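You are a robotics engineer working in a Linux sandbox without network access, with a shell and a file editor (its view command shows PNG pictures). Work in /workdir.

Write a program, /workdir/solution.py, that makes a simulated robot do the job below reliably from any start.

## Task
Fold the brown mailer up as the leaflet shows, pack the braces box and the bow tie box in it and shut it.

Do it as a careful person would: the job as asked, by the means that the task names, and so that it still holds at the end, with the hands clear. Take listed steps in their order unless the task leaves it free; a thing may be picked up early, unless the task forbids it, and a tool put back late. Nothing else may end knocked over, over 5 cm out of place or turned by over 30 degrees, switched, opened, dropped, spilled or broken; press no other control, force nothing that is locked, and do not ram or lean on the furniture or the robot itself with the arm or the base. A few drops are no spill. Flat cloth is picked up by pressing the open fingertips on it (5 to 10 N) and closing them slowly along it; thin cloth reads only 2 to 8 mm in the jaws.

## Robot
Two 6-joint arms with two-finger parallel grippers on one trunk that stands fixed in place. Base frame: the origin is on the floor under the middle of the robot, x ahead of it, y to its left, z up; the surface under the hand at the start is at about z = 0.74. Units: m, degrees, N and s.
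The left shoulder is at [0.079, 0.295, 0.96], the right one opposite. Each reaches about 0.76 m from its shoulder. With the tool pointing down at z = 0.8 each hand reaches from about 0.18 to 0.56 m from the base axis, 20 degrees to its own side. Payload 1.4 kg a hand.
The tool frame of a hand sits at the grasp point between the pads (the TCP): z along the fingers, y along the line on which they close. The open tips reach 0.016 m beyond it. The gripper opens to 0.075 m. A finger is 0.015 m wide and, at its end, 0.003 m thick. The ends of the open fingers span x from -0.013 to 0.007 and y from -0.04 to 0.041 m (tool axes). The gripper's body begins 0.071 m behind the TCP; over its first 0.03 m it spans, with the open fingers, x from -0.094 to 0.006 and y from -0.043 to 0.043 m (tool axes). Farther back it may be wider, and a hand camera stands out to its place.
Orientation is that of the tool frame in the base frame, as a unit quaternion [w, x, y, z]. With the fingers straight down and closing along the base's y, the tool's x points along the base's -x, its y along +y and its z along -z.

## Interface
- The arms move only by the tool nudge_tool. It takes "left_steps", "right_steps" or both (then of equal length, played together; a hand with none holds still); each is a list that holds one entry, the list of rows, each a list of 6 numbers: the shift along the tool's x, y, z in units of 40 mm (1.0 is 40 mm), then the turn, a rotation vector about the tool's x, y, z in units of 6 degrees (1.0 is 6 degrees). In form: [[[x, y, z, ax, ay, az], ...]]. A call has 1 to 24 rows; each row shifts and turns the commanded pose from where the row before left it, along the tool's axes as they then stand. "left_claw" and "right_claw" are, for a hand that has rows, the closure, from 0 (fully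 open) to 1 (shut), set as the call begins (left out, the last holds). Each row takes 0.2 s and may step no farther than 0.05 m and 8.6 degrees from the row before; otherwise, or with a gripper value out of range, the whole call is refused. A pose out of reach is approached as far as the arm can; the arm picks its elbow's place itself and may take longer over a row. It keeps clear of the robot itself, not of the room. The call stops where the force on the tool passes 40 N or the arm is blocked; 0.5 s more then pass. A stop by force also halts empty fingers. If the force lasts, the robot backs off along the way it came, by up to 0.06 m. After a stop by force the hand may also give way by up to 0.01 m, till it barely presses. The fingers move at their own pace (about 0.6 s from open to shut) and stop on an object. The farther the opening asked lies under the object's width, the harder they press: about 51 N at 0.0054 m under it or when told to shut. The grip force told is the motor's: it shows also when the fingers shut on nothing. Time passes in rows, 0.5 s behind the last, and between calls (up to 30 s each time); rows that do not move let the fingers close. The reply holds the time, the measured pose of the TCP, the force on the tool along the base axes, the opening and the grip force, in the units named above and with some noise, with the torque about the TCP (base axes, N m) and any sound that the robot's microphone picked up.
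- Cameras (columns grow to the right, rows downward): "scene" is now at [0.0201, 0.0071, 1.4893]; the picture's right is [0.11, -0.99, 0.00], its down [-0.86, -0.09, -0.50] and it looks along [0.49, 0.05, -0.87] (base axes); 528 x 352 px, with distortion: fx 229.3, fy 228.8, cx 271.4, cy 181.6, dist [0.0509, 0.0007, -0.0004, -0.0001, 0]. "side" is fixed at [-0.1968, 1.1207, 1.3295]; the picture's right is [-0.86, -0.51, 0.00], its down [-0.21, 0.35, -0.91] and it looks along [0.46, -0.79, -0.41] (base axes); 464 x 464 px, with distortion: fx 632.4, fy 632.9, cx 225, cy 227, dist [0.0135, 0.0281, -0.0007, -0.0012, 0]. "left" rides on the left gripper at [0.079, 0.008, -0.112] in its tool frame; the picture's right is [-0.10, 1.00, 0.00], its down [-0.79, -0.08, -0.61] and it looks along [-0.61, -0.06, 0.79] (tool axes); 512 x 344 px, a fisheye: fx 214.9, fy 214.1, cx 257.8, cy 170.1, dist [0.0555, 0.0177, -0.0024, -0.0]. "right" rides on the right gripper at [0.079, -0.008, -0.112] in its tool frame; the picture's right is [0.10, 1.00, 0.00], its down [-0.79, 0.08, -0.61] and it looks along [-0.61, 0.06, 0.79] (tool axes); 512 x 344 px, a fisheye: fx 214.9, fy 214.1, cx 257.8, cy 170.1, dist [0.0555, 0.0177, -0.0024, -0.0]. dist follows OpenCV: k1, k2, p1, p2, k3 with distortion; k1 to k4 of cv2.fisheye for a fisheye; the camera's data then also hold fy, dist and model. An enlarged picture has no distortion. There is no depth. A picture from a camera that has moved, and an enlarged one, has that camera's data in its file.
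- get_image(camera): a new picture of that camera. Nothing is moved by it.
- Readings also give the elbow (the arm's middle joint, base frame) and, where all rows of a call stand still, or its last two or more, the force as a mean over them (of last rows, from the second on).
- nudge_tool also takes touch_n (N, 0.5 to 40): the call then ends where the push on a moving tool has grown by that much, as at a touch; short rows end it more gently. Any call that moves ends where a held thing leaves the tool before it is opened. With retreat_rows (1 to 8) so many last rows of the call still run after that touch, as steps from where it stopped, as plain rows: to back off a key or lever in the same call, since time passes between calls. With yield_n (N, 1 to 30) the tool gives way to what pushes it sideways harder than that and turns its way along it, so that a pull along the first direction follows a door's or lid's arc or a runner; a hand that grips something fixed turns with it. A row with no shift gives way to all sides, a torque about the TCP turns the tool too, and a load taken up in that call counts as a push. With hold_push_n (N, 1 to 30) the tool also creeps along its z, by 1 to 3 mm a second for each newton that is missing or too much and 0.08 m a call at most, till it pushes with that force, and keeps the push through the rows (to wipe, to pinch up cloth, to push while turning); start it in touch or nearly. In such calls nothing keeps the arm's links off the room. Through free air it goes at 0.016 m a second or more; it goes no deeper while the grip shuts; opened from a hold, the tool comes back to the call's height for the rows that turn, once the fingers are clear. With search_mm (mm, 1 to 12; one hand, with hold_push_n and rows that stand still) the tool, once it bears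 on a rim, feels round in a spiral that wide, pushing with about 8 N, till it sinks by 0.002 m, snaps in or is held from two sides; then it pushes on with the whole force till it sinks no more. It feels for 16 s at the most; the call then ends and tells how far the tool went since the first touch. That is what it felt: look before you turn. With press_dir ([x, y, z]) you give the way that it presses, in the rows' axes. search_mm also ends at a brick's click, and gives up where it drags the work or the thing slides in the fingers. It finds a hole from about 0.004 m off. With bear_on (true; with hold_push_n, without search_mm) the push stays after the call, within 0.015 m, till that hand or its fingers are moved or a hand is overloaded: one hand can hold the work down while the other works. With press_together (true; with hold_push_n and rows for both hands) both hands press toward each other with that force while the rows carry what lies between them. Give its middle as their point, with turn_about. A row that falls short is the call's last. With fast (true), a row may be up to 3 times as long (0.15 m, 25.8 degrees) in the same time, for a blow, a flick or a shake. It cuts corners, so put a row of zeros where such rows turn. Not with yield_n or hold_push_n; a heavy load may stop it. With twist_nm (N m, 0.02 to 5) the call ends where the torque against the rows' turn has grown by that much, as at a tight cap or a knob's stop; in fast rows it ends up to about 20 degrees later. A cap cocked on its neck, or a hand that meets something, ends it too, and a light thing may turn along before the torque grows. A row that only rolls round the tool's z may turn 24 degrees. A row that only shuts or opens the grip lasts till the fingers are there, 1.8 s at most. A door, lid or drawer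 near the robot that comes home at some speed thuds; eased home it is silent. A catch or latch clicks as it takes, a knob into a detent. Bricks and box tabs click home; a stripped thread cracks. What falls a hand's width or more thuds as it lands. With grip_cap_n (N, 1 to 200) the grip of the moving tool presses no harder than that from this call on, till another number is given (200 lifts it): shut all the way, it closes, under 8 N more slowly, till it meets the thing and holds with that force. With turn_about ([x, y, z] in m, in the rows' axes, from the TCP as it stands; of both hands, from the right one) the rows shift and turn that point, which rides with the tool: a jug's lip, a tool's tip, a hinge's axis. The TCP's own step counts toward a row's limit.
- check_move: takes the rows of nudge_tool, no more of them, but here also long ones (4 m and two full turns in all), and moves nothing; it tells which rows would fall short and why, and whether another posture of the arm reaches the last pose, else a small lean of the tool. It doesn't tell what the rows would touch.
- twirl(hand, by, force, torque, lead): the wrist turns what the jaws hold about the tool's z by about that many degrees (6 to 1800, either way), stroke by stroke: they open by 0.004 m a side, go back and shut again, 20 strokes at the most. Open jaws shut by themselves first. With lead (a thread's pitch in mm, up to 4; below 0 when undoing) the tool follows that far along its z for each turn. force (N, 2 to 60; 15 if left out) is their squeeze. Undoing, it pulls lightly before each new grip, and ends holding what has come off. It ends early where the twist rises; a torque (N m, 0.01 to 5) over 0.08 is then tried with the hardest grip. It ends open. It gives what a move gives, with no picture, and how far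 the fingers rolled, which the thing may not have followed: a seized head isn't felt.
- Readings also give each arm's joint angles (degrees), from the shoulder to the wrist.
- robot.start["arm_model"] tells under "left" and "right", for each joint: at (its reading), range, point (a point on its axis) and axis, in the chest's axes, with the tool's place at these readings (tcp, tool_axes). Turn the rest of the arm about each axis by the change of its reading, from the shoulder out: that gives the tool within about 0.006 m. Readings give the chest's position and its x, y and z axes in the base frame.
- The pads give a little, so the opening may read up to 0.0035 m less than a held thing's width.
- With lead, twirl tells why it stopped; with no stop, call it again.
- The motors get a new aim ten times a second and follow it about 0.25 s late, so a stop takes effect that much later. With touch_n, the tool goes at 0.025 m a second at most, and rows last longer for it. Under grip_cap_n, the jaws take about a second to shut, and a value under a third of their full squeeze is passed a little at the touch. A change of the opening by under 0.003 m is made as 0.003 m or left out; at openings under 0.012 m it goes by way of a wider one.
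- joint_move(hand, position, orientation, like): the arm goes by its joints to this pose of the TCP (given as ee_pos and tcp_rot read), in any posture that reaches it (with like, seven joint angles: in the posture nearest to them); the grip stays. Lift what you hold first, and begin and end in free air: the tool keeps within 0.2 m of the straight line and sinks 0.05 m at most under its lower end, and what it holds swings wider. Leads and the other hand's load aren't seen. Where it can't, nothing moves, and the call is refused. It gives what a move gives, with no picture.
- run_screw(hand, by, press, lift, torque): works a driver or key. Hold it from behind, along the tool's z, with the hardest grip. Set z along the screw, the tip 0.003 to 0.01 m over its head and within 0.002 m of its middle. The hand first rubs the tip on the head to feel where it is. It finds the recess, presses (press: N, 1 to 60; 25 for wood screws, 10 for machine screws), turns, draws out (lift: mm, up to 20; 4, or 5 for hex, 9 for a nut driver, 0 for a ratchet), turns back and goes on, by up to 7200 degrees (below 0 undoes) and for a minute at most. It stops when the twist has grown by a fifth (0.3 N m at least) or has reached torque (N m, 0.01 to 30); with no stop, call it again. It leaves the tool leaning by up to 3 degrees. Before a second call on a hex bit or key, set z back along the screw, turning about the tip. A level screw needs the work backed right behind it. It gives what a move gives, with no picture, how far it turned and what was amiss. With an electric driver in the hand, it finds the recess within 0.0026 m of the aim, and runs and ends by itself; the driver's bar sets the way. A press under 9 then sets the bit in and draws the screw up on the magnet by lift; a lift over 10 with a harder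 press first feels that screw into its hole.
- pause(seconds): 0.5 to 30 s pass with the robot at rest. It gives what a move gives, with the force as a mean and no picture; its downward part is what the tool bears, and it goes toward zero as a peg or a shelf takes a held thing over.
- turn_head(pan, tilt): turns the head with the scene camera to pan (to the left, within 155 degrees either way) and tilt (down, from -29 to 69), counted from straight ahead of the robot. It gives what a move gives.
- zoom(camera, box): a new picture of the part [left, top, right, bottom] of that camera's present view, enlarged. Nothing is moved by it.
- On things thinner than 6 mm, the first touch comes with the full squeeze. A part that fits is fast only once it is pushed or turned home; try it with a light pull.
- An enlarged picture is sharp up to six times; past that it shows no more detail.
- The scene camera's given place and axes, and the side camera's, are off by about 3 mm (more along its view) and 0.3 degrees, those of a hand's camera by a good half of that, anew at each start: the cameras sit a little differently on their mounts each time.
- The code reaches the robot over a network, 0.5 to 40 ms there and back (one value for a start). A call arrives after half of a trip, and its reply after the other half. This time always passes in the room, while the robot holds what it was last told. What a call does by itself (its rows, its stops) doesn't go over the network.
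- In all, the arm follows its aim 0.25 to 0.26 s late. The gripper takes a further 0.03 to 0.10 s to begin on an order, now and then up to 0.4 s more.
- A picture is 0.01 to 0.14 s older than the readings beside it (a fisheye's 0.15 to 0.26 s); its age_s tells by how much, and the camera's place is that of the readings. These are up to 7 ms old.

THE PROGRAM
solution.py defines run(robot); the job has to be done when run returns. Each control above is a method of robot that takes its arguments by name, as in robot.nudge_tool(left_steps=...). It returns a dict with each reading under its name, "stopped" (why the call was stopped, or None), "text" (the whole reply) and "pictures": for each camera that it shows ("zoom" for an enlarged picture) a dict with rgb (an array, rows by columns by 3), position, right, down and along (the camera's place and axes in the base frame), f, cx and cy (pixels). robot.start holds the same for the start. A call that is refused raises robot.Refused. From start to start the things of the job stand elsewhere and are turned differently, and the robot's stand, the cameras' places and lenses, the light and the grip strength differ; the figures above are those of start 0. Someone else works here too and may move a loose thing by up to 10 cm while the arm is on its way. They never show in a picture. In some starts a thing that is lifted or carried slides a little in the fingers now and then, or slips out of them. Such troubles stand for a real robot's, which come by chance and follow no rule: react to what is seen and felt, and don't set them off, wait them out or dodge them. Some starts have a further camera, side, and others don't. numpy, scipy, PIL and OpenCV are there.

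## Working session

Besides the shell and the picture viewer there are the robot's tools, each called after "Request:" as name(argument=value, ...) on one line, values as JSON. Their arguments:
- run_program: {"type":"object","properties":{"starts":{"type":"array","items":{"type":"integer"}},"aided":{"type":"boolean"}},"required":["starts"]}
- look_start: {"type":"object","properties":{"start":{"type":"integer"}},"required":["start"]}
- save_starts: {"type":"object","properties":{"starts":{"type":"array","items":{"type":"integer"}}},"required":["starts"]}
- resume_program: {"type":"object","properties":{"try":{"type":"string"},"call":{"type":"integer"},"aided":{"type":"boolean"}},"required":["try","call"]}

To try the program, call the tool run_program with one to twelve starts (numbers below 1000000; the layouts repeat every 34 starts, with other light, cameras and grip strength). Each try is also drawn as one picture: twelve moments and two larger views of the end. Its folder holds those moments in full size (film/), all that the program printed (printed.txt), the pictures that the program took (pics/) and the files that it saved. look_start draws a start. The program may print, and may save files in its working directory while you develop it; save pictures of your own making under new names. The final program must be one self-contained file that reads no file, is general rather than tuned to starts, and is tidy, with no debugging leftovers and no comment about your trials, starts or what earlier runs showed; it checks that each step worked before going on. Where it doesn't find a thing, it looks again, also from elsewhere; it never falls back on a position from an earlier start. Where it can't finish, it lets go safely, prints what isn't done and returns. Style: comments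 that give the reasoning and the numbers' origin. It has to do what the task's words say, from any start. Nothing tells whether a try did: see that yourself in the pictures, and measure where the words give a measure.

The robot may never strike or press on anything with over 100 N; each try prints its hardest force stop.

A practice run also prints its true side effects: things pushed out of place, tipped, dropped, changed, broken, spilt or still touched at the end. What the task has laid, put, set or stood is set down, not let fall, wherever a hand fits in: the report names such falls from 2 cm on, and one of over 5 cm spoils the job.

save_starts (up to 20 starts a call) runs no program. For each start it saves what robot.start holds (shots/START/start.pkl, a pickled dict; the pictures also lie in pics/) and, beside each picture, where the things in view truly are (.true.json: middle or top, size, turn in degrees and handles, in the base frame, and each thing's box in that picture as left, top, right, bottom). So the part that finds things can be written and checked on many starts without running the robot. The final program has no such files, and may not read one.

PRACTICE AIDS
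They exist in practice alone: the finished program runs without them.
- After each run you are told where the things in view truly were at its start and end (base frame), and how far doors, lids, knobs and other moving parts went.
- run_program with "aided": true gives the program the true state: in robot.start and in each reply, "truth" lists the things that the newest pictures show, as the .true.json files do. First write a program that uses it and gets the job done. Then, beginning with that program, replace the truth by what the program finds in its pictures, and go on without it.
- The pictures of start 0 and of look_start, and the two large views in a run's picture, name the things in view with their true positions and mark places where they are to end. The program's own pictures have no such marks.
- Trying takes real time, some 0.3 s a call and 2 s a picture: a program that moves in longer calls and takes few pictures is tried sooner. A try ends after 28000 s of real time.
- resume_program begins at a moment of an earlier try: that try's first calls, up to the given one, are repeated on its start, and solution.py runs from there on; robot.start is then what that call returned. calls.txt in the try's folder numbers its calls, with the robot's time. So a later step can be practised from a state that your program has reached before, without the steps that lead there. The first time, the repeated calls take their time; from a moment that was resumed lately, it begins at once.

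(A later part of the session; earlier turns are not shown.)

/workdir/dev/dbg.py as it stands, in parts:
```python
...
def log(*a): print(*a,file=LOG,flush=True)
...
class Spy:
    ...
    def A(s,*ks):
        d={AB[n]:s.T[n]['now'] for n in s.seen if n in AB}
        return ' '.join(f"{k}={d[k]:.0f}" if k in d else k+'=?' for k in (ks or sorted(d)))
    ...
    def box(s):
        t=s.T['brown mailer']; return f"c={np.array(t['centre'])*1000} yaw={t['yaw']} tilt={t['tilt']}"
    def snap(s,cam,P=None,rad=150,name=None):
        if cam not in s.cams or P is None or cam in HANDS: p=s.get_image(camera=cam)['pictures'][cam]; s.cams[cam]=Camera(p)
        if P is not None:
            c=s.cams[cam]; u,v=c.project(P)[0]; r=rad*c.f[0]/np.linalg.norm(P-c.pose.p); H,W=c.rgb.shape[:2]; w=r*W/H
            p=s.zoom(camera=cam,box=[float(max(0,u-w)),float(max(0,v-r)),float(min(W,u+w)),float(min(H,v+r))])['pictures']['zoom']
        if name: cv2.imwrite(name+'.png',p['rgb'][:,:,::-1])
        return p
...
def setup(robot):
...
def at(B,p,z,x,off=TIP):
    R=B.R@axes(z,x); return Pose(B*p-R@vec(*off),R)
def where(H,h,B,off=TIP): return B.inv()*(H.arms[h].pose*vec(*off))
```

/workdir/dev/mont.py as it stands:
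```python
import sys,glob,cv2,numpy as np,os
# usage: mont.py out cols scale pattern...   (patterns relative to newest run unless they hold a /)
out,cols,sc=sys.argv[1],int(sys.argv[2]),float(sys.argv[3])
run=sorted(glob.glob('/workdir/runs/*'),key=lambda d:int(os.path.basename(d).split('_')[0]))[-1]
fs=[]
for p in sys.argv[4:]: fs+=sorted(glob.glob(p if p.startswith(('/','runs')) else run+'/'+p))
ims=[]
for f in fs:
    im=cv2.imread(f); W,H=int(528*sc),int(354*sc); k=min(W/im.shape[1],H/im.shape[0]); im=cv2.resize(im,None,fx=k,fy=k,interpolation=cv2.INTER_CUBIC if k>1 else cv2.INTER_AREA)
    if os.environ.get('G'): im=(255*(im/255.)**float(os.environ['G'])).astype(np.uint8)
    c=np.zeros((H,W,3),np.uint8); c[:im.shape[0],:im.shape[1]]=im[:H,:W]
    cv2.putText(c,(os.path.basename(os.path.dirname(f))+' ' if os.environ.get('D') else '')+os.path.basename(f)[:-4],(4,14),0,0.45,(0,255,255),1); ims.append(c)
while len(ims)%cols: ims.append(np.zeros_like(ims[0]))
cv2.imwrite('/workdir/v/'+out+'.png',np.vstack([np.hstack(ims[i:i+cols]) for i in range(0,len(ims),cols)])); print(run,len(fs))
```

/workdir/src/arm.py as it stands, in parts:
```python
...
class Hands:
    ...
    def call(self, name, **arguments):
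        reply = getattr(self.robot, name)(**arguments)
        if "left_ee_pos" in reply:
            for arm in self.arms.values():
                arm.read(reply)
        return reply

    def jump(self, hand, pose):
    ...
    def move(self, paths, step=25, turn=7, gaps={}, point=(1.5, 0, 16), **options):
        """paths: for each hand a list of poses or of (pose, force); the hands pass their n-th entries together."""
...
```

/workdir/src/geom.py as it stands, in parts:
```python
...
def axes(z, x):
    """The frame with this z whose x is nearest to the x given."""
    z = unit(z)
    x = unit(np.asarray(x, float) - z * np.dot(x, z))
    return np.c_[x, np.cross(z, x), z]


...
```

Request:
run_program(starts=[18], aided=true)

```text
start 18: the program ran to its end; ended at 128 s after 96 calls; force stops 0; side effects: wj mailer is still touched; picture: runs/016_start18/film.png
truly, at the start (base frame, m): brown mailer middle [0.39, -0.023, 0.741], turned -71.0 degrees; braces box middle [0.448, -0.342, 0.749], turned 10.0 degrees; brown mailer inside top [0.394, -0.022, 0.743], turned -71.0 degrees; bow tie box middle [0.579, 0.23, 0.749], turned -99.0 degrees; brown mailer right front ear middle [0.347, -0.16, 0.741], turned to -0.0 degrees (shut 90.0, open 0.0); brown mailer right outer wall middle [0.431, -0.141, 0.741], turned to -0.0 degrees (shut 90.0, open 0.0); brown mailer right wall top middle [0.442, -0.173, 0.741], turned to 0.0 degrees (shut 90.0, open 0.0); brown mailer right inner wall middle [0.452, -0.204, 0.741], turned to 0.0 degrees (shut 90.0, open 0.0); brown mailer front wall middle [0.308, -0.052, 0.741], turned to 0.0 degrees (shut 90.0, open 0.0); brown mailer right back ear middle [0.509, -0.104, 0.741], turned to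 0.0 degrees (shut 90.0, open 0.0); brown mailer back wall middle [0.473, 0.005, 0.741], turned to -0.0 degrees (shut 90.0, open 0.0); brown mailer left front ear middle [0.272, 0.057, 0.741], turned to -0.0 degrees (shut 90.0, open 0.0); brown mailer right lid wing middle [0.588, -0.066, 0.741], turned to 0.0 degrees (shut 90.0, open 0.0); brown mailer left outer wall middle [0.35, 0.094, 0.741], turned to -0.0 degrees (shut 90.0, open 0.0); brown mailer lid middle [0.553, 0.033, 0.741], turned to -0.0 degrees (shut 90.0, open 0.0); brown mailer left back ear middle [0.434, 0.113, 0.741], turned to 0.0 degrees (shut 90.0, open 0.0)
truly, at the end (base frame, m): brown mailer middle [0.39, -0.023, 0.741], turned -71.0 degrees; braces box middle [0.448, -0.342, 0.749], turned 10.0 degrees; brown mailer inside top [0.394, -0.022, 0.743], turned -71.0 degrees; bow tie box middle [0.579, 0.23, 0.749], turned -99.0 degrees; brown mailer left inner wall middle [0.328, 0.157, 0.742], turned to -0.0 degrees (shut 90.0, open 0.0); brown mailer right outer wall middle [0.431, -0.141, 0.741], turned to 0.0 degrees (shut 90.0, open 0.0); brown mailer left wall top middle [0.339, 0.126, 0.742], turned to -0.0 degrees (shut 90.0, open 0.0); brown mailer back wall middle [0.473, 0.005, 0.741], turned to 0.0 degrees (shut 90.0, open 0.0); brown mailer front wall middle [0.308, -0.052, 0.741], turned to 0.0 degrees (shut 90.0, open 0.0); brown mailer right back ear middle [0.509, -0.104, 0.741], turned to 0.0 degrees (shut 90.0, open 0.0); brown mailer right wall top middle [0.442, -0.173, 0.742], turned to -0.0 degrees (shut 90.0, open 0.0); brown mailer right front ear middle [0.347, -0.16, 0.742], turned to 0.0 degrees (shut 90.0, open 0.0); brown mailer left outer wall middle [0.35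, 0.094, 0.741], turned to 0.0 degrees (shut 90.0, open 0.0); brown mailer right inner wall middle [0.452, -0.204, 0.742], turned to -0.0 degrees (shut 90.0, open 0.0); brown mailer left front ear middle [0.272, 0.057, 0.742], turned to 0.0 degrees (shut 90.0, open 0.0); brown mailer left back ear middle [0.434, 0.113, 0.742], turned to 0.0 degrees (shut 90.0, open 0.0)
truly, parts that move: brown mailer right front ear turns from 90 (shut) to 0 (open) degrees: -0 at the start, -0 to -0 on the way, 0 at the end; brown mailer right outer wall turns from 90 (shut) to 0 (open) degrees: -0 at the start, -0 to -0 on the way, 0 at the end; brown mailer right wall top turns from 90 (shut) to 0 (open) degrees: 0 at the start, 0 to 0 on the way, -0 at the end; brown mailer right inner wall turns from 90 (shut) to 0 (open) degrees: 0 at the start, 0 to 0 on the way, -0 at the end; brown mailer front wall turns from 90 (shut) to 0 (open) degrees: 0 at the start, 0 to 0 on the way, 0 at the end; brown mailer right back ear turns from 90 (shut) to 0 (open) degrees: 0 at the start, 0 to 0 on the way, 0 at the end; brown mailer back wall turns from 90 (shut) to 0 (open) degrees: -0 at the start, -0 to -0 on the way, 0 at the end; brown mailer left front ear turns from 90 (shut) to 0 (open) degrees: -0 at the start, -0 to -0 on the way, 0 at the end
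```

```bash
cd /workdir; dev/L
```

```text
cal 16 40.00047726646787 [394.3 -24.  740. ] -71.71497534414716
z 6 [45.1 -0.5  6.6] [-3.7 -1.9  1.1]
z 4 [44.6  0.   4.9] [ 0.2 -0.3  1.1]
z 3 [45.2 -0.1  4.2] [-0.5  0.2  0.4]
z 2 [45.2  0.   3. ] [0.  0.8 0.9]
z 1 [45.4 -0.   2.7] [-0.5 -0.2  0.8]
z 0 [45.5 -0.3  1.5] [0.  0.  2.2]
hold [47.2 -0.2 -1.1] [-2.1 -1.1 15. ]
L -230 3 10 [-230.5    0.     4.3] [0.3 0.5 0.8] lo=0 lt=-0 li=-0
L -230 1 10 [-230.4    0.1    2.1] [ 0.2 -0.5  1.1] lo=0 lt=-0 li=-0
L -230 0 10 [-230.6   -0.3    0.8] [ 0.2 -0.2  0.5] lo=0 lt=-0 li=-0
L -230 -1 10 [-230.1   -0.4   -0.3] [-0.3 -1.5  1.8] lo=0 lt=-0 li=-0
L -223 0 10 [-223.    -0.1   -0.1] [-0.6 -2.1  0.6] lo=0 lt=-0 li=-0
L -220 0 10 [-218.9    0.7    0.2] [-2.4 -1.3  0.8] lo=0 lt=-0 li=-0
L -220 0 10 [-217.5    0.2    0.5] [-6.1 -1.5  0.9] lo=0 lt=-0 li=-0
L -220 5 10 [-206.7    4.9    7.7] [ 1.2  3.7 -1.5] lo=0 lt=-0 li=-0
L -220 10 10 [-204.9    6.1   12.2] [ 0.3  0.8 -1.1] lo=0 lt=-0 li=-0
L -219 18 10 [-203.7    6.    20.6] [-1.3 -0.6 -1. ] lo=0 lt=-0 li=-0
L -216 28 10 [-202.3    4.    30. ] [-1.   0.9 -1. ] lo=0 lt=-0 li=-0
L -210 38 15 [-201.2    3.2   39.3] [ 1.1  2.2 -1.1] lo=0 lt=-0 li=-0
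L -200 46 20 [-194.9    1.6   47. ] [ 1.9  1.5 -1. ] lo=0 lt=-0 li=-0
L -185 50 30 [-185.7   -0.1   49.2] [ 0.3 -2.2  0.2] lo=0 lt=-0 li=-0
L -170 52 40 [-171.     0.    51.4] [ 0.1 -0.   1.1] lo=0 lt=-0 li=-0
L -150 52 45 [-151.8    0.4   51.3] [-0.9 -1.   0.8] lo=0 lt=-0 li=-0
L -130 50 50 [-131.4    0.4   49.1] [-0.8 -0.9  0.4] lo=0 lt=-0 li=-0
L -110 50 50 [-111.    -1.3   50.4] [ 0.1 -0.8  0.9] lo=0 lt=-0 li=-0
L -90 50 50 [-90.7  -1.5  50.5] [-1.2 -1.2  2. ] lo=0 lt=-0 li=-0
L -110 50 50 [-109.6    0.8   48.3] [ 2.   0.6 -1.1] lo=0 lt=-0 li=-0
L -130 50 50 [-129.7    1.1   48.4] [ 1.5  0.6 -2.5] lo=0 lt=-0 li=-0
L -160 45 50 [-159.9    0.7   44. ] [ 0.3 -0.5 -0.4] lo=0 lt=-0 li=-0
L -190 30 50 [-190.1    1.1   29.1] [ 0.3  1.  -0.9] lo=0 lt=-0 li=-0
L -230 25 50 [-229.7   -0.2   24.4] [ 0.1 -0.9 -0.3] lo=0 lt=-0 li=-0
paused lo=0 lt=-0 li=-0 c=[390. -23. 741.] yaw=-71.0 tilt=0
paused lo=0 lt=-0 li=-0 c=[390. -23. 741.] yaw=-71.0 tilt=0
```

```bash
cd /workdir; cat > solution.py <<'E'
import sys; sys.path.insert(0,'/workdir/dev')
from dbg import *
def run(robot):
    r,H,B=setup(robot)
    H.call('turn_head',pan=0,tilt=60)
    hold=lambda z:at(B,(45,0,z),(-0.3,0,-1),(0,-1,0))
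    H.jump('right',hold(80)); H.move({'right':[hold(8)]},gaps={'right':0})
    H.move({'right':(hold(3),-20*UP)})
    r.snap('scene',B*(-100,0,20),150)
    hz=lambda:round(r.T['left inner wall']['handles'][0][2]*1000-741)
    for name,gap,xd,off in (('closed',0,(0,-1,0),(1.5,0,16)),('pad',75,(0,-1,0),None),('outer',75,(0,-1,0),0),('xedge',0,(1,0,0),(7,0,16))):
      for t in (4,12,22,35):
        R=axes((sin(t),0,-cos(t)),xd); sy=-np.sign(R[0,1])
        if name=='pad': o=(1.5,sy*37.5,16)
        elif name=='outer':
            if t>4: continue
            R=axes((sin(-t),0,-cos(t)),xd); o=(1.5,-sy*40,16)
        else: o=off
        L=lambda x,z:at(B,(x,0,z),R[:,2],xd,o)
        try: H.jump('left',L(-232,60))
        except Exception as e: log(name,t,e); continue
        out=[]
        for f in (1.5,3,5):
            mv=lambda *w,**k:H.move({'left':list(w)},point=o,**k)
            F=lambda fx,fz:B.R@vec(fx,0,fz)
            mv(L(-226,8),(L(-226,0),F(0,-1.5)),gaps={'left':gap},step=8)
            mv((L(-220,0),F(0,-1)),(L(-219,0),F(f,-1)),(L(-219,0),F(f,-1)),step=3); w0=where(H,'left',B,o); f0=B.R.T@H.arms['left'].force
            mv((L(-219,0),F(f,0)),(L(-219,9),F(f,0)),step=1.5); w1=where(H,'left',B,o)
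            out.append(f'f{f} x{w0[0]:.1f} z{w0[2]:.1f} F{f0[0]:.0f},{f0[2]:.0f} -> x{w1[0]:.1f} z{w1[2]:.1f} LIFT {hz()}')
            if hz()>3: mv((L(-219,0),F(f,0)),L(-230,0),L(-230,10),step=3)
            else: mv(L(-230,12))
            if hz()>0: out.append(f'res{hz()}')
        log(name,t,' | '.join(out),r.box()[:16])
        mv(L(-232,60))
E
```

```text
(no output)
```

Request:
run_program(starts=[18], aided=true)

```text
start 18: the program crashed; ended at 222 s after 138 calls; force stops 0; side effects: wj mailer is still touched; picture: runs/017_start18/film.png
truly, at the start (base frame, m): brown mailer middle [0.39, -0.023, 0.741], turned -71.0 degrees; braces box middle [0.448, -0.342, 0.749], turned 10.0 degrees; brown mailer inside top [0.394, -0.022, 0.743], turned -71.0 degrees; bow tie box middle [0.579, 0.23, 0.749], turned -99.0 degrees; brown mailer right front ear middle [0.347, -0.16, 0.741], turned to -0.0 degrees (shut 90.0, open 0.0); brown mailer right outer wall middle [0.431, -0.141, 0.741], turned to -0.0 degrees (shut 90.0, open 0.0); brown mailer right wall top middle [0.442, -0.173, 0.741], turned to 0.0 degrees (shut 90.0, open 0.0); brown mailer right inner wall middle [0.452, -0.204, 0.741], turned to 0.0 degrees (shut 90.0, open 0.0); brown mailer front wall middle [0.308, -0.052, 0.741], turned to 0.0 degrees (shut 90.0, open 0.0); brown mailer right back ear middle [0.509, -0.104, 0.741], turned to 0.0 degrees (shut 90.0, open 0.0); brown mailer back wall middle [0.473, 0.005, 0.741], turned to -0.0 degrees (shut 90.0, open 0.0); brown mailer left front ear middle [0.272, 0.057, 0.741], turned to -0.0 degrees (shut 90.0, open 0.0); brown mailer right lid wing middle [0.588, -0.066, 0.741], turned to 0.0 degrees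 (shut 90.0, open 0.0); brown mailer left outer wall middle [0.35, 0.094, 0.741], turned to -0.0 degrees (shut 90.0, open 0.0); brown mailer lid middle [0.553, 0.033, 0.741], turned to -0.0 degrees (shut 90.0, open 0.0); brown mailer left back ear middle [0.434, 0.113, 0.741], turned to 0.0 degrees (shut 90.0, open 0.0)
truly, at the end (base frame, m): brown mailer middle [0.39, -0.024, 0.741], turned -71.0 degrees; braces box middle [0.448, -0.342, 0.749], turned 10.0 degrees; brown mailer inside top [0.394, -0.023, 0.743], turned -71.0 degrees; bow tie box middle [0.579, 0.23, 0.749], turned -99.0 degrees; brown mailer right outer wall middle [0.431, -0.141, 0.742], turned to 0.0 degrees (shut 90.0, open 0.0); brown mailer left inner wall middle [0.328, 0.157, 0.743], turned to 1.3 degrees (shut 90.0, open 0.0); brown mailer back wall middle [0.473, 0.004, 0.741], turned to 0.0 degrees (shut 90.0, open 0.0); brown mailer right back ear middle [0.509, -0.105, 0.742], turned to 0.0 degrees (shut 90.0, open 0.0); brown mailer front wall middle [0.308, -0.052, 0.742], turned to 0.0 degrees (shut 90.0, open 0.0); brown mailer right wall top middle [0.442, -0.173, 0.742], turned to -0.0 degrees (shut 90.0, open 0.0); brown mailer right front ear middle [0.347, -0.16, 0.742], turned to 0.0 degrees (shut 90.0, open 0.0); brown mailer left wall top middle [0.339, 0.125, 0.742], turned to 1.3 degrees (shut 90.0, open 0.0); brown mailer right inner wall middle [0.452, -0.205, 0.742], turned to -0.0 degrees (shut 90.0, open 0.0); brown mailer left outer wall middle [0.35, 0.093, 0.742], turned to 0.0 degrees (shut 90.0, open 0.0); brown mailer left front ear middle [0.272, 0.057, 0.742], turned to -0.0 degrees (shut 90.0, open 0.0); brown mailer left back ear middle [0.434, 0.113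, 0.742], turned to 0.0 degrees (shut 90.0, open 0.0)
truly, parts that move: brown mailer right front ear turns from 90 (shut) to 0 (open) degrees: -0 at the start, -0 to -0 on the way, 0 at the end; brown mailer right outer wall turns from 90 (shut) to 0 (open) degrees: -0 at the start, -0 to -0 on the way, 0 at the end; brown mailer right wall top turns from 90 (shut) to 0 (open) degrees: 0 at the start, 0 to 0 on the way, -0 at the end; brown mailer right inner wall turns from 90 (shut) to 0 (open) degrees: 0 at the start, 0 to 0 on the way, -0 at the end; brown mailer front wall turns from 90 (shut) to 0 (open) degrees: 0 at the start, 0 to 0.1 on the way, 0 at the end; brown mailer right back ear turns from 90 (shut) to 0 (open) degrees: 0 at the start, 0 to 0 on the way, 0 at the end; brown mailer back wall turns from 90 (shut) to 0 (open) degrees: -0 at the start, -0 to -0 on the way, 0 at the end; brown mailer left front ear turns from 90 (shut) to 0 (open) degrees: -0 at the start, -0 to -0 on the way, -0 at the end
Traceback (most recent call last):
  File "solution.py", line 26, in run
    mv(L(-226,8),(L(-226,0),F(0,-1.5)),gaps={'left':gap},step=8)
    ~~^^^^^^^^^^^^^^^^^^^^^^^^^^^^^^^^^^^^^^^^^^^^^^^^^^^^^^^^^^
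  File "solution.py", line 24, in <lambda>
    mv=lambda *w,**k:H.move({'left':list(w)},point=o,**k)
                     ~~~~~~^^^^^^^^^^^^^^^^^^^^^^^^^^^^^^
  File "/workdir/src/arm.py", line 144, in move
    raise Stopped(f"the {h} hand cannot reach there {q[h].round()} {miss:.1f}")
arm.Stopped: the left hand cannot reach there [  6.  20. 144.  14.  80. 119.] 0.0
```

```bash
cd /workdir; W=260 dev/L
```

```text
closed 4 f1.5 x-218.7 z0.2 F-4,2 -> x-215.3 z8.2 LIFT 1 | res1 | f3 x-218.2 z0.2 F-5,1 -> x-212.5 z8.7 LIFT 3 | res3 | f5 x-217.9 z-1.2 F-3,-2 -> x-217.3 z7.8 LIFT 11 | res3 c=[390. -23. 741
closed 12 f1.5 x-218.8 z0.6 F-2,1 -> x-218.3 z8.3 LIFT 10 | res4 | f3 x-218.3 z0.6 F-4,1 -> x-218.1 z8.4 LIFT 10 | res4 | f5 x-217.6 z1.0 F-5,0 -> x-217.3 z9.3 LIFT 11 | res4 c=[390. -24. 741
closed 22 f1.5 x-218.7 z1.1 F-3,1 -> x-218.5 z8.4 LIFT 11 | res4 | f3 x-218.2 z1.2 F-4,0 -> x-217.9 z9.2 LIFT 11 | res5 | f5 x-217.8 z0.7 F-7,1 -> x-217.4 z9.1 LIFT 11 | res5 c=[390. -24. 741
closed 35 f1.5 x-218.7 z0.0 F0,1 -> x-218.9 z8.2 LIFT 12 | res5 | f3 x-218.4 z0.7 F-3,1 -> x-218.3 z7.0 LIFT 10 | res4 | f5 x-217.9 z0.7 F-5,-0 -> x-217.5 z8.7 LIFT 11 | res5 c=[390. -24. 741
pad 4 f1.5 x-216.6 z0.2 F-1,0 -> x-216.2 z7.0 LIFT 10 | res5 | f3 x-215.6 z-0.2 F-2,1 -> x-215.7 z7.5 LIFT 11 | res5 | f5 x-215.0 z0.4 F-7,0 -> x-214.5 z7.3 LIFT 11 | res4 c=[390. -24. 741
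pad 12 f1.5 x-216.4 z0.6 F-2,1 -> x-216.7 z7.8 LIFT 11 | res5 | f3 x-215.9 z1.4 F-2,1 -> x-215.6 z9.0 LIFT 12 | res5 | f5 x-215.1 z1.7 F-5,-1 -> x-214.8 z9.7 LIFT 12 | res5 c=[390. -24. 741
pad 22 f1.5 x-216.2 z1.3 F-1,-0 -> x-216.3 z8.1 LIFT 11 | res5 | f3 x-215.8 z1.4 F-4,1 -> x-215.4 z9.7 LIFT 12 | res5 | f5 x-215.2 z1.6 F-5,1 -> x-214.9 z9.5 LIFT 12 | res5 c=[390. -24. 741
pad 35 f1.5 x-225.4 z-0.2 F-9,13 -> x-217.7 z8.4 LIFT 5 | res5 | f3 x-225.6 z0.0 F-12,14 -> x-216.5 z9.2 LIFT 10 | res5 | f5 x-215.6 z2.1 F-3,0 -> x-215.1 z10.0 LIFT 12 | res5 c=[390. -24. 741
outer 4 f1.5 x-218.6 z-0.8 F-2,-0 -> x-216.9 z7.5 LIFT 3 | res3 | f3 x-217.3 z-0.5 F-4,1 -> x-217.2 z7.5 LIFT 10 | res3 | f5 x-216.7 z-0.3 F-2,0 -> x-216.1 z8.7 LIFT 11 | res3 c=[390. -24. 741
xedge 4 it found no way there; nothing moved
Traceback (most recent call last):
  File "solution.py", line 26, in run
    mv(L(-226,8),(L(-226,0),F(0,-1.5)),gaps={'left':gap},step=8)
    ~~^^^^^^^^^^^^^^^^^^^^^^^^^^^^^^^^^^^^^^^^^^^^^^^^^^^^^^^^^^
  File "solution.py", line 24, in <lambda>
    mv=lambda *w,**k:H.move({'left':list(w)},point=o,**k)
                     ~~~~~~^^^^^^^^^^^^^^^^^^^^^^^^^^^^^^
  File "/workdir/src/arm.py", line 144, in move
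    raise Stopped(f"the {h} hand cannot reach there {q[h].round()} {miss:.1f}")
```

```bash
cd /workdir; cat > solution.py <<'E'
import sys; sys.path.insert(0,'/workdir/dev')
from dbg import *
def run(robot):
    r,H,B=setup(robot)
    H.call('turn_head',pan=0,tilt=60)
    hold=lambda z:at(B,(45,0,z),(-0.3,0,-1),(0,-1,0))
    H.jump('right',hold(80)); H.move({'right':[hold(8)]},gaps={'right':0})
    H.move({'right':(hold(3),-20*UP)})
    F=lambda fx,fz:B.R@vec(fx,0,fz)
    mv=lambda *w,**k:H.move({'left':list(w)},**k)
    r.snap('scene',B*(-100,0,20),150)
    L=lambda x,z,t=15:at(B,(x,0,z),(sin(t),0,-cos(t)),(0,-1,0))
    H.jump('left',L(-232,60))
    mv(L(-226,8),(L(-226,0),F(0,-1.5)),gaps={'left':0},step=8)
    mv((L(-220,0),F(0,-1)),(L(-219,0),F(2.5,-1)),(L(-219,0),F(2.5,-1)),step=3)
    def step(x,z,t,fx=0,fz=0,s=4):
        mv((L(x,z,t),F(fx,fz)),step=s,turn=2.5)
        log('L',x,z,t,where(H,'left',B),B.R.T@H.arms['left'].force,r.A('lo','lt','li'))
    step(-219,9,15,2.5,0,1.5)
    for a in ((-217,20,15,2.5),(-213,30,15,2.5),(-206,40,20,2),(-196,48,25,1),(-185,50,30),(-170,50,40),(-150,48,45),(-130,46,50),(-110,46,50),(-90,46,50)): step(*a)
    r.snap('scene',B*(-100,0,20),120,'s0')
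    for a in ((-100,46,50),(-110,46,50),(-120,46,50),(-130,46,50),(-145,42,50),(-160,36,50),(-190,20,50),(-230,15,50)): step(*a)
    r.snap('scene',B*(-100,0,20),120,'s1')
    for t in (10,30): H.call('pause',seconds=t); log('paused',r.A('lo','lt','li'),r.box())
E
```

```text
(no output)
```

Request:
run_program(starts=[18], aided=true)

```text
start 18: the program ran to its end; ended at 82 s after 36 calls; force stops 0; side effects: wj mailer is still touched; picture: runs/018_start18/film.png
truly, at the start (base frame, m): brown mailer middle [0.39, -0.023, 0.741], turned -71.0 degrees; braces box middle [0.448, -0.342, 0.749], turned 10.0 degrees; brown mailer inside top [0.394, -0.022, 0.743], turned -71.0 degrees; bow tie box middle [0.579, 0.23, 0.749], turned -99.0 degrees; brown mailer right front ear middle [0.347, -0.16, 0.741], turned to -0.0 degrees (shut 90.0, open 0.0); brown mailer right outer wall middle [0.431, -0.141, 0.741], turned to -0.0 degrees (shut 90.0, open 0.0); brown mailer right wall top middle [0.442, -0.173, 0.741], turned to 0.0 degrees (shut 90.0, open 0.0); brown mailer right inner wall middle [0.452, -0.204, 0.741], turned to 0.0 degrees (shut 90.0, open 0.0); brown mailer front wall middle [0.308, -0.052, 0.741], turned to 0.0 degrees (shut 90.0, open 0.0); brown mailer right back ear middle [0.509, -0.104, 0.741], turned to 0.0 degrees (shut 90.0, open 0.0); brown mailer back wall middle [0.473, 0.005, 0.741], turned to -0.0 degrees (shut 90.0, open 0.0); brown mailer left front ear middle [0.272, 0.057, 0.741], turned to -0.0 degrees (shut 90.0, open 0.0); brown mailer right lid wing middle [0.588, -0.066, 0.741], turned to 0.0 degrees (shut 90.0, open 0.0); brown mailer left outer wall middle [0.35, 0.094, 0.741], turned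 to -0.0 degrees (shut 90.0, open 0.0); brown mailer lid middle [0.553, 0.033, 0.741], turned to -0.0 degrees (shut 90.0, open 0.0); brown mailer left back ear middle [0.434, 0.113, 0.741], turned to 0.0 degrees (shut 90.0, open 0.0)
truly, at the end (base frame, m): brown mailer middle [0.39, -0.023, 0.741], turned -71.0 degrees; braces box middle [0.448, -0.342, 0.749], turned 10.0 degrees; brown mailer inside top [0.394, -0.022, 0.743], turned -71.0 degrees; bow tie box middle [0.579, 0.23, 0.749], turned -99.0 degrees; brown mailer left inner wall middle [0.328, 0.157, 0.742], turned to -0.0 degrees (shut 90.0, open 0.0); brown mailer right outer wall middle [0.43, -0.141, 0.741], turned to 0.0 degrees (shut 90.0, open 0.0); brown mailer left wall top middle [0.339, 0.126, 0.742], turned to -0.0 degrees (shut 90.0, open 0.0); brown mailer back wall middle [0.473, 0.005, 0.741], turned to 0.0 degrees (shut 90.0, open 0.0); brown mailer right back ear middle [0.509, -0.104, 0.742], turned to 0.0 degrees (shut 90.0, open 0.0); brown mailer front wall middle [0.308, -0.052, 0.741], turned to 0.0 degrees (shut 90.0, open 0.0); brown mailer right wall top middle [0.441, -0.173, 0.742], turned to -0.0 degrees (shut 90.0, open 0.0); brown mailer right front ear middle [0.347, -0.16, 0.742], turned to 0.0 degrees (shut 90.0, open 0.0); brown mailer left outer wall middle [0.35, 0.094, 0.741], turned to 0.0 degrees (shut 90.0, open 0.0); brown mailer right inner wall middle [0.452, -0.204, 0.742], turned to -0.0 degrees (shut 90.0, open 0.0); brown mailer left back ear middle [0.434, 0.113, 0.742], turned to 0.0 degrees (shut 90.0, open 0.0); brown mailer left front ear middle [0.272, 0.057, 0.742], turned to -0.0 degrees (shut 90.0, open 0.0)
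truly, parts that move: brown mailer right front ear turns from 90 (shut) to 0 (open) degrees: -0 at the start, -0 to -0 on the way, 0 at the end; brown mailer right outer wall turns from 90 (shut) to 0 (open) degrees: -0 at the start, -0 to -0 on the way, 0 at the end; brown mailer right wall top turns from 90 (shut) to 0 (open) degrees: 0 at the start, 0 to 0 on the way, -0 at the end; brown mailer right inner wall turns from 90 (shut) to 0 (open) degrees: 0 at the start, 0 to 0 on the way, -0 at the end; brown mailer front wall turns from 90 (shut) to 0 (open) degrees: 0 at the start, 0 to 0 on the way, 0 at the end; brown mailer right back ear turns from 90 (shut) to 0 (open) degrees: 0 at the start, 0 to 0 on the way, 0 at the end; brown mailer back wall turns from 90 (shut) to 0 (open) degrees: -0 at the start, -0 to -0 on the way, 0 at the end; brown mailer left front ear turns from 90 (shut) to 0 (open) degrees: -0 at the start, -0 to -0 on the way, -0 at the end
```

```bash
cd /workdir; W=260 dev/L; G=0.7 python3 dev/mont.py m 2 1.2 's?.png'
```

```text
L -219 9 15 [-213.4    4.4    9.4] [ 0.2  0.2 -1.9] lo=0 lt=-0 li=-0
L -217 20 15 [-211.5    3.2   20.4] [-0.3 -0.3 -1.1] lo=0 lt=-0 li=-0
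L -213 30 15 [-207.5    3.3   30.5] [ 0.4 -0.7 -1.9] lo=0 lt=-0 li=-0
L -206 40 20 [-201.2    1.5   41.9] [ 0.5  1.2 -0.6] lo=0 lt=-0 li=-0
L -196 48 25 [-195.1    0.2   48.7] [ 0.5  0.8 -0.8] lo=0 lt=-0 li=-0
L -185 50 30 [-186.1    0.6   50.6] [-0.5  0.4  0.6] lo=0 lt=-0 li=-0
L -170 50 40 [-171.1    0.    49.3] [ 0.  -0.5  1.7] lo=0 lt=-0 li=-0
L -150 48 45 [-152.2    0.6   47.1] [-0.7 -0.1  1.5] lo=0 lt=-0 li=-0
L -130 46 50 [-131.4    0.9   45.9] [-0.2  0.4  0.5] lo=0 lt=-0 li=-0
L -110 46 50 [-111.5   -0.8   46.8] [-1.3 -0.7  1.9] lo=0 lt=-0 li=-0
L -90 46 50 [-91.3  -1.2  46.5] [-1.1 -0.7  1. ] lo=0 lt=-0 li=-0
L -100 46 50 [-100.1    1.3   44.9] [ 0.8  1.  -1.2] lo=0 lt=-0 li=-0
L -110 46 50 [-110.     1.5   44.8] [ 0.4  0.5 -1.5] lo=0 lt=-0 li=-0
L -120 46 50 [-120.3    2.    45.1] [ 1.   1.  -1.5] lo=0 lt=-0 li=-0
L -130 46 50 [-129.7    1.5   44.8] [ 2.   0.6 -1.1] lo=0 lt=-0 li=-0
L -145 42 50 [-144.6    1.5   41. ] [-0.2 -2.4  1. ] lo=0 lt=-0 li=-0
L -160 36 50 [-159.8    2.1   35.5] [0.5 0.7 0.7] lo=0 lt=-0 li=-0
L -190 20 50 [-190.6    1.6   19. ] [ 0.7 -1.   0.9] lo=0 lt=-0 li=-0
L -230 15 50 [-229.8    1.1   14. ] [ 0.4 -0.8 -1. ] lo=0 lt=-0 li=-0
paused lo=0 lt=-0 li=-0 c=[390. -23. 741.] yaw=-71.0 tilt=0
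paused lo=0 lt=-0 li=-0 c=[390. -23. 741.] yaw=-71.0 tilt=0
/workdir/runs/018_start18 2
```

View /workdir/v/m.png

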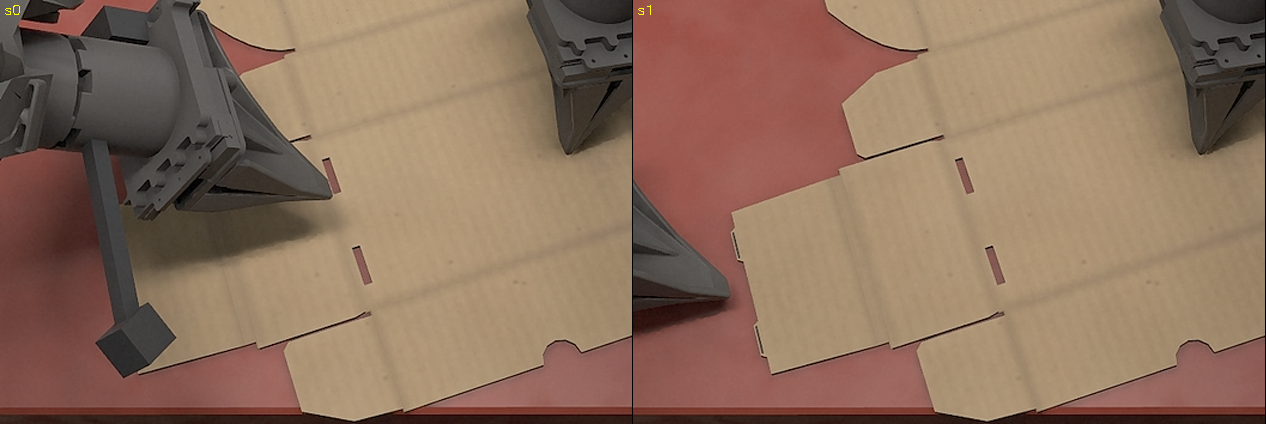

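```bash
cd /workdir; cat > solution.py <<'E'
import sys; sys.path.insert(0,'/workdir/dev')
from dbg import *
def run(robot):
    r,H,B=setup(robot)
    H.call('turn_head',pan=0,tilt=60)
    hold=lambda z:at(B,(45,0,z),(-0.3,0,-1),(0,-1,0))
    H.jump('right',hold(80)); H.move({'right':[hold(8)]},gaps={'right':0})
    H.move({'right':(hold(3),-20*UP)})
    r.snap('scene',B*(-100,0,20),150)
    hz=lambda:round(sum(r.a(k)*l for k,l in (('lo',124),('lt',63),('li',56)))/57.3,1)
    F=lambda fx,fz:B.R@vec(fx,0,fz)
    first=True
    for name,gap,ts in (('closed',0,(-4,0,4,8)),('pad',75,(4,8,14,22)),('outer',75,(-4,-10))):
      for t in ts:
        xd=(0,-1,0); R=axes((sin(t),0,-cos(t)),xd); sy=-np.sign(R[0,1])
        o={'closed':(1.5,-sy*2,16),'pad':(1.5,sy*35.5,16),'outer':(1.5,-sy*39,16)}[name]
        L=lambda x,z:at(B,(x,0,z),R[:,2],xd,o)
        mv=lambda *w,**k:H.move({'left':list(w)},point=o,**k)
        if first: H.jump('left',L(-232,60)); first=False
        out=[]
        for f,d in ((2,1.5),(4,1.5),(3,4)):
            mv(L(-226,12),L(-224,6),gaps={'left':gap})
            mv((L(-219,0),F(0,-d)),(L(-217,0),F(f,-d)),(L(-217,0),F(f,-d)),step=3); w0=where(H,'left',B,o); f0=B.R.T@H.arms['left'].force
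            mv((L(-217,0),F(f,0)),(L(-217,9),F(f,0)),step=1.5); w1=where(H,'left',B,o)
            out.append(f'f{f} x{w0[0]:.1f} z{w0[2]:.1f} F{f0[0]:.0f},{f0[2]:.0f} -> x{w1[0]:.1f} LIFT {hz()}')
            mv(L(-228,10),L(-228,22))
            if hz()>0.2: mv(L(-205,22),(L(-205,3),F(0,-4)),L(-205,22)); out.append(f'res{hz()}')
        log(name,t,' | '.join(out),r.box()[:12])
        mv(L(-232,40))
E
```

```text
(no output)
```

Request:
run_program(starts=[18], aided=true)

```text
start 18: the program ran to its end; ended at 234 s after 171 calls; force stops 0; side effects: wj mailer is still touched; picture: runs/019_start18/film.png
truly, at the start (base frame, m): brown mailer middle [0.39, -0.023, 0.741], turned -71.0 degrees; braces box middle [0.448, -0.342, 0.749], turned 10.0 degrees; brown mailer inside top [0.394, -0.022, 0.743], turned -71.0 degrees; bow tie box middle [0.579, 0.23, 0.749], turned -99.0 degrees; brown mailer right front ear middle [0.347, -0.16, 0.741], turned to -0.0 degrees (shut 90.0, open 0.0); brown mailer right outer wall middle [0.431, -0.141, 0.741], turned to -0.0 degrees (shut 90.0, open 0.0); brown mailer right wall top middle [0.442, -0.173, 0.741], turned to 0.0 degrees (shut 90.0, open 0.0); brown mailer right inner wall middle [0.452, -0.204, 0.741], turned to 0.0 degrees (shut 90.0, open 0.0); brown mailer front wall middle [0.308, -0.052, 0.741], turned to 0.0 degrees (shut 90.0, open 0.0); brown mailer right back ear middle [0.509, -0.104, 0.741], turned to 0.0 degrees (shut 90.0, open 0.0); brown mailer back wall middle [0.473, 0.005, 0.741], turned to -0.0 degrees (shut 90.0, open 0.0); brown mailer left front ear middle [0.272, 0.057, 0.741], turned to -0.0 degrees (shut 90.0, open 0.0); brown mailer right lid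 wing middle [0.588, -0.066, 0.741], turned to 0.0 degrees (shut 90.0, open 0.0); brown mailer left outer wall middle [0.35, 0.094, 0.741], turned to -0.0 degrees (shut 90.0, open 0.0); brown mailer lid middle [0.553, 0.033, 0.741], turned to -0.0 degrees (shut 90.0, open 0.0); brown mailer left back ear middle [0.434, 0.113, 0.741], turned to 0.0 degrees (shut 90.0, open 0.0)
truly, at the end (base frame, m): brown mailer middle [0.39, -0.024, 0.741], turned -71.0 degrees; braces box middle [0.448, -0.342, 0.749], turned 10.0 degrees; brown mailer inside top [0.394, -0.023, 0.743], turned -71.0 degrees; bow tie box middle [0.579, 0.23, 0.749], turned -99.0 degrees; brown mailer right outer wall middle [0.431, -0.141, 0.742], turned to 0.0 degrees (shut 90.0, open 0.0); brown mailer left inner wall middle [0.328, 0.157, 0.743], turned to 1.2 degrees (shut 90.0, open 0.0); brown mailer back wall middle [0.473, 0.005, 0.741], turned to 0.0 degrees (shut 90.0, open 0.0); brown mailer front wall middle [0.308, -0.052, 0.742], turned to 0.0 degrees (shut 90.0, open 0.0); brown mailer right back ear middle [0.509, -0.105, 0.742], turned to 0.0 degrees (shut 90.0, open 0.0); brown mailer right wall top middle [0.442, -0.173, 0.742], turned to -0.0 degrees (shut 90.0, open 0.0); brown mailer right front ear middle [0.347, -0.16, 0.742], turned to 0.0 degrees (shut 90.0, open 0.0); brown mailer left wall top middle [0.339, 0.125, 0.742], turned to 1.1 degrees (shut 90.0, open 0.0); brown mailer right inner wall middle [0.452, -0.205, 0.742], turned to -0.0 degrees (shut 90.0, open 0.0); brown mailer left outer wall middle [0.35, 0.093, 0.742], turned to 0.2 degrees (shut 90.0, open 0.0); brown mailer lid middle [0.553, 0.032, 0.742], turned to -0.0 degrees (shut 90.0, open 0.0);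 brown mailer right lid wing middle [0.588, -0.066, 0.741], turned to 0.0 degrees (shut 90.0, open 0.0)
truly, parts that move: brown mailer right front ear turns from 90 (shut) to 0 (open) degrees: -0 at the start, -0 to -0 on the way, 0 at the end; brown mailer right outer wall turns from 90 (shut) to 0 (open) degrees: -0 at the start, -0 to -0 on the way, 0 at the end; brown mailer right wall top turns from 90 (shut) to 0 (open) degrees: 0 at the start, 0 to 0 on the way, -0 at the end; brown mailer right inner wall turns from 90 (shut) to 0 (open) degrees: 0 at the start, 0 to 0 on the way, -0 at the end; brown mailer front wall turns from 90 (shut) to 0 (open) degrees: 0 at the start, 0 to 0 on the way, 0 at the end; brown mailer right back ear turns from 90 (shut) to 0 (open) degrees: 0 at the start, 0 to 0 on the way, 0 at the end; brown mailer back wall turns from 90 (shut) to 0 (open) degrees: -0 at the start, -0 to -0 on the way, 0 at the end; brown mailer left front ear turns from 90 (shut) to 0 (open) degrees: -0 at the start, -0 to -0 on the way, -0 at the end
```

```bash
cd /workdir; W=260 dev/L
```

```text
closed -4 f2 x-216.5 z0.2 F-3,4 -> x-216.2 LIFT 6.6 | res2.7 | f4 x-216.3 z0.5 F-7,0 -> x-215.9 LIFT 8.9 | res3.0 | f3 x-216.7 z-1.3 F-6,1 -> x-216.2 LIFT 10.9 | res2.8 c=[390. -23.
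closed 0 f2 x-216.8 z-0.4 F-4,0 -> x-216.4 LIFT 9.7 | res3.0 | f4 x-216.3 z-0.2 F-6,0 -> x-215.8 LIFT 9.8 | res2.9 | f3 x-216.6 z-1.1 F-5,1 -> x-216.1 LIFT 10.7 | res2.8 c=[390. -23.
closed 4 f2 x-216.6 z0.5 F-3,0 -> x-216.6 LIFT 10.0 | res3.2 | f4 x-216.1 z0.6 F-5,0 -> x-215.4 LIFT 9.6 | res3.2 | f3 x-216.6 z-0.7 F-2,1 -> x-215.8 LIFT 11.2 | res2.4 c=[390. -24.
closed 8 f2 x-216.6 z0.6 F-0,0 -> x-216.6 LIFT 9.8 | res2.8 | f4 x-215.9 z1.5 F-3,1 -> x-215.8 LIFT 9.5 | res3.2 | f3 x-216.5 z0.3 F-0,-1 -> x-216.1 LIFT 11.2 | res3.0 c=[390. -24.
pad 4 f2 x-214.5 z0.7 F-2,-1 -> x-214.3 LIFT 10.1 | res2.9 | f4 x-214.3 z0.6 F-5,1 -> x-213.8 LIFT 9.1 | res2.6 | f3 x-214.1 z0.1 F-1,-1 -> x-214.0 LIFT 10.4 | res2.9 c=[390. -24.
pad 8 f2 x-215.3 z1.6 F1,2 -> x-214.8 LIFT 9.6 | res2.8 | f4 x-213.9 z2.2 F-4,-0 -> x-213.9 LIFT 10.2 | res2.7 | f3 x-214.3 z1.5 F-3,0 -> x-214.1 LIFT 10.1 | res2.7 c=[390. -24.
pad 14 f2 x-214.8 z2.6 F-1,1 -> x-214.3 LIFT 4.0 | res4.0 | f4 x-214.3 z2.6 F-2,0 -> x-213.8 LIFT 11.2 | res2.6 | f3 x-214.7 z2.0 F-3,-1 -> x-214.0 LIFT 10.4 | res2.7 c=[390. -24.
pad 22 f2 x-215.7 z2.8 F-2,1 -> x-214.4 LIFT 3.6 | res3.6 | f4 x-214.6 z2.7 F-3,2 -> x-214.4 LIFT 10.2 | res2.8 | f3 x-215.4 z2.9 F-2,1 -> x-214.5 LIFT 10.6 | res2.7 c=[390. -24.
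outer -4 f2 x-218.0 z2.4 F-4,0 -> x-217.5 LIFT 9.4 | res3.2 | f4 x-217.2 z2.8 F-5,0 -> x-216.7 LIFT 10.2 | res2.8 | f3 x-217.7 z1.2 F-3,0 -> x-217.2 LIFT 11.4 | res2.4 c=[390. -24.
outer -10 f2 x-217.9 z2.6 F-2,0 -> x-217.7 LIFT 9.3 | res3.0 | f4 x-217.2 z3.5 F-7,2 -> x-216.4 LIFT 10.6 | res2.8 | f3 x-217.4 z1.8 F-5,1 -> x-217.6 LIFT 10.2 | res2.8 c=[390. -24.
```

```bash
cd /workdir; cat > solution.py <<'E'
import sys; sys.path.insert(0,'/workdir/dev')
from dbg import *
def run(robot):
    r,H,B=setup(robot)
    H.call('turn_head',pan=0,tilt=60)
    hold=lambda z:at(B,(45,0,z),(-0.3,0,-1),(0,-1,0))
    H.jump('right',hold(80)); H.move({'right':[hold(8)]},gaps={'right':0})
    H.move({'right':(hold(3),-20*UP)})
    F=lambda fx,fz:B.R@vec(fx,0,fz)
    mv=lambda *w,**k:H.move({'left':list(w)},**k)
    r.snap('scene',B*(-100,0,20),150)
    hz=lambda:round(sum(r.a(k)*l for k,l in (('lo',124),('lt',63),('li',56)))/57.3,1)
    L=lambda x,z,t=0:at(B,(x,0,z),(sin(t),0,-cos(t)),(0,-1,0))
    H.jump('left',L(-232,60))
    for k in range(4):
        mv(L(-228,12),L(-226,6),gaps={'left':0})
        mv((L(-221,0),F(0,-3)),(L(-219,0),F(3,-3)),(L(-219,0),F(3,-3)),step=3)
        mv((L(-219,0),F(3,0)),(L(-219,9),F(3,0)),step=1.5); log(hz())
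        if hz()>7: break
    def step(x,z,t,fx=0,fz=0,s=4):
        mv((L(x,z,t),F(fx,fz)),step=s,turn=2.5)
        log('L',x,z,t,where(H,'left',B),B.R.T@H.arms['left'].force,r.A('lo','lt','li'))
    for a in ((-217,20,5,3,0,2),(-213,30,10,3,0,2),(-206,40,20,3,0,2),(-196,48,25,2),(-185,50,30,1),(-170,50,40),(-150,48,45),(-130,46,50),(-110,46,50),(-90,46,50)): step(*a)
    r.snap('scene',B*(-100,0,20),120,'s0')
    for a in ((-100,46,50),(-110,46,50),(-120,46,50),(-130,46,50),(-145,42,50),(-160,36,50),(-190,20,50),(-230,15,50)): step(*a)
    r.snap('scene',B*(-100,0,20),120,'s1')
    for t in (10,30): H.call('pause',seconds=t); log('paused',r.A('lo','lt','li'),r.box())
E
```

```text
(no output)
```

Request:
run_program(starts=[18], aided=true)

```text
start 18: the program ran to its end; ended at 84 s after 36 calls; force stops 0; side effects: wj mailer is still touched; picture: runs/020_start18/film.png
truly, at the start (base frame, m): brown mailer middle [0.39, -0.023, 0.741], turned -71.0 degrees; braces box middle [0.448, -0.342, 0.749], turned 10.0 degrees; brown mailer inside top [0.394, -0.022, 0.743], turned -71.0 degrees; bow tie box middle [0.579, 0.23, 0.749], turned -99.0 degrees; brown mailer right front ear middle [0.347, -0.16, 0.741], turned to -0.0 degrees (shut 90.0, open 0.0); brown mailer right outer wall middle [0.431, -0.141, 0.741], turned to -0.0 degrees (shut 90.0, open 0.0); brown mailer right wall top middle [0.442, -0.173, 0.741], turned to 0.0 degrees (shut 90.0, open 0.0); brown mailer right inner wall middle [0.452, -0.204, 0.741], turned to 0.0 degrees (shut 90.0, open 0.0); brown mailer front wall middle [0.308, -0.052, 0.741], turned to 0.0 degrees (shut 90.0, open 0.0); brown mailer right back ear middle [0.509, -0.104, 0.741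], turned to 0.0 degrees (shut 90.0, open 0.0); brown mailer back wall middle [0.473, 0.005, 0.741], turned to -0.0 degrees (shut 90.0, open 0.0); brown mailer left front ear middle [0.272, 0.057, 0.741], turned to -0.0 degrees (shut 90.0, open 0.0); brown mailer right lid wing middle [0.588, -0.066, 0.741], turned to 0.0 degrees (shut 90.0, open 0.0); brown mailer left outer wall middle [0.35, 0.094, 0.741], turned to -0.0 degrees (shut 90.0, open 0.0); brown mailer lid middle [0.553, 0.033, 0.741], turned to -0.0 degrees (shut 90.0, open 0.0); brown mailer left back ear middle [0.434, 0.113, 0.741], turned to 0.0 degrees (shut 90.0, open 0.0)
truly, at the end (base frame, m): brown mailer middle [0.39, -0.023, 0.741], turned -71.0 degrees; braces box middle [0.448, -0.342, 0.749], turned 10.0 degrees; brown mailer inside top [0.394, -0.022, 0.743], turned -71.0 degrees; bow tie box middle [0.579, 0.23, 0.749], turned -99.0 degrees; brown mailer left inner wall middle [0.328, 0.157, 0.742], turned to 0.6 degrees (shut 90.0, open 0.0); brown mailer right outer wall middle [0.43, -0.141, 0.741], turned to 0.0 degrees (shut 90.0, open 0.0); brown mailer left wall top middle [0.339, 0.126, 0.742], turned to 0.5 degrees (shut 90.0, open 0.0); brown mailer back wall middle [0.473, 0.005, 0.741], turned to 0.0 degrees (shut 90.0, open 0.0); brown mailer front wall middle [0.308, -0.052, 0.742], turned to 0.0 degrees (shut 90.0, open 0.0); brown mailer right back ear middle [0.509, -0.104, 0.742], turned to 0.0 degrees (shut 90.0, open 0.0); brown mailer right wall top middle [0.441, -0.173, 0.742], turned to -0.0 degrees (shut 90.0, open 0.0); brown mailer right front ear middle [0.347, -0.16, 0.742], turned to 0.0 degrees (shut 90.0, open 0.0); brown mailer left outer wall middle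 [0.35, 0.094, 0.741], turned to -0.0 degrees (shut 90.0, open 0.0); brown mailer right inner wall middle [0.452, -0.204, 0.742], turned to -0.0 degrees (shut 90.0, open 0.0); brown mailer left back ear middle [0.434, 0.113, 0.742], turned to 0.0 degrees (shut 90.0, open 0.0); brown mailer left front ear middle [0.272, 0.057, 0.742], turned to -0.0 degrees (shut 90.0, open 0.0)
truly, parts that move: brown mailer right front ear turns from 90 (shut) to 0 (open) degrees: -0 at the start, -0 to -0 on the way, 0 at the end; brown mailer right outer wall turns from 90 (shut) to 0 (open) degrees: -0 at the start, -0 to -0 on the way, 0 at the end; brown mailer right wall top turns from 90 (shut) to 0 (open) degrees: 0 at the start, 0 to 0 on the way, -0 at the end; brown mailer right inner wall turns from 90 (shut) to 0 (open) degrees: 0 at the start, 0 to 0 on the way, -0 at the end; brown mailer front wall turns from 90 (shut) to 0 (open) degrees: 0 at the start, 0 to 0 on the way, 0 at the end; brown mailer right back ear turns from 90 (shut) to 0 (open) degrees: 0 at the start, 0 to 0 on the way, 0 at the end; brown mailer back wall turns from 90 (shut) to 0 (open) degrees: -0 at the start, -0 to -0 on the way, 0 at the end; brown mailer left front ear turns from 90 (shut) to 0 (open) degrees: -0 at the start, -0 to -0 on the way, -0 at the end
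```

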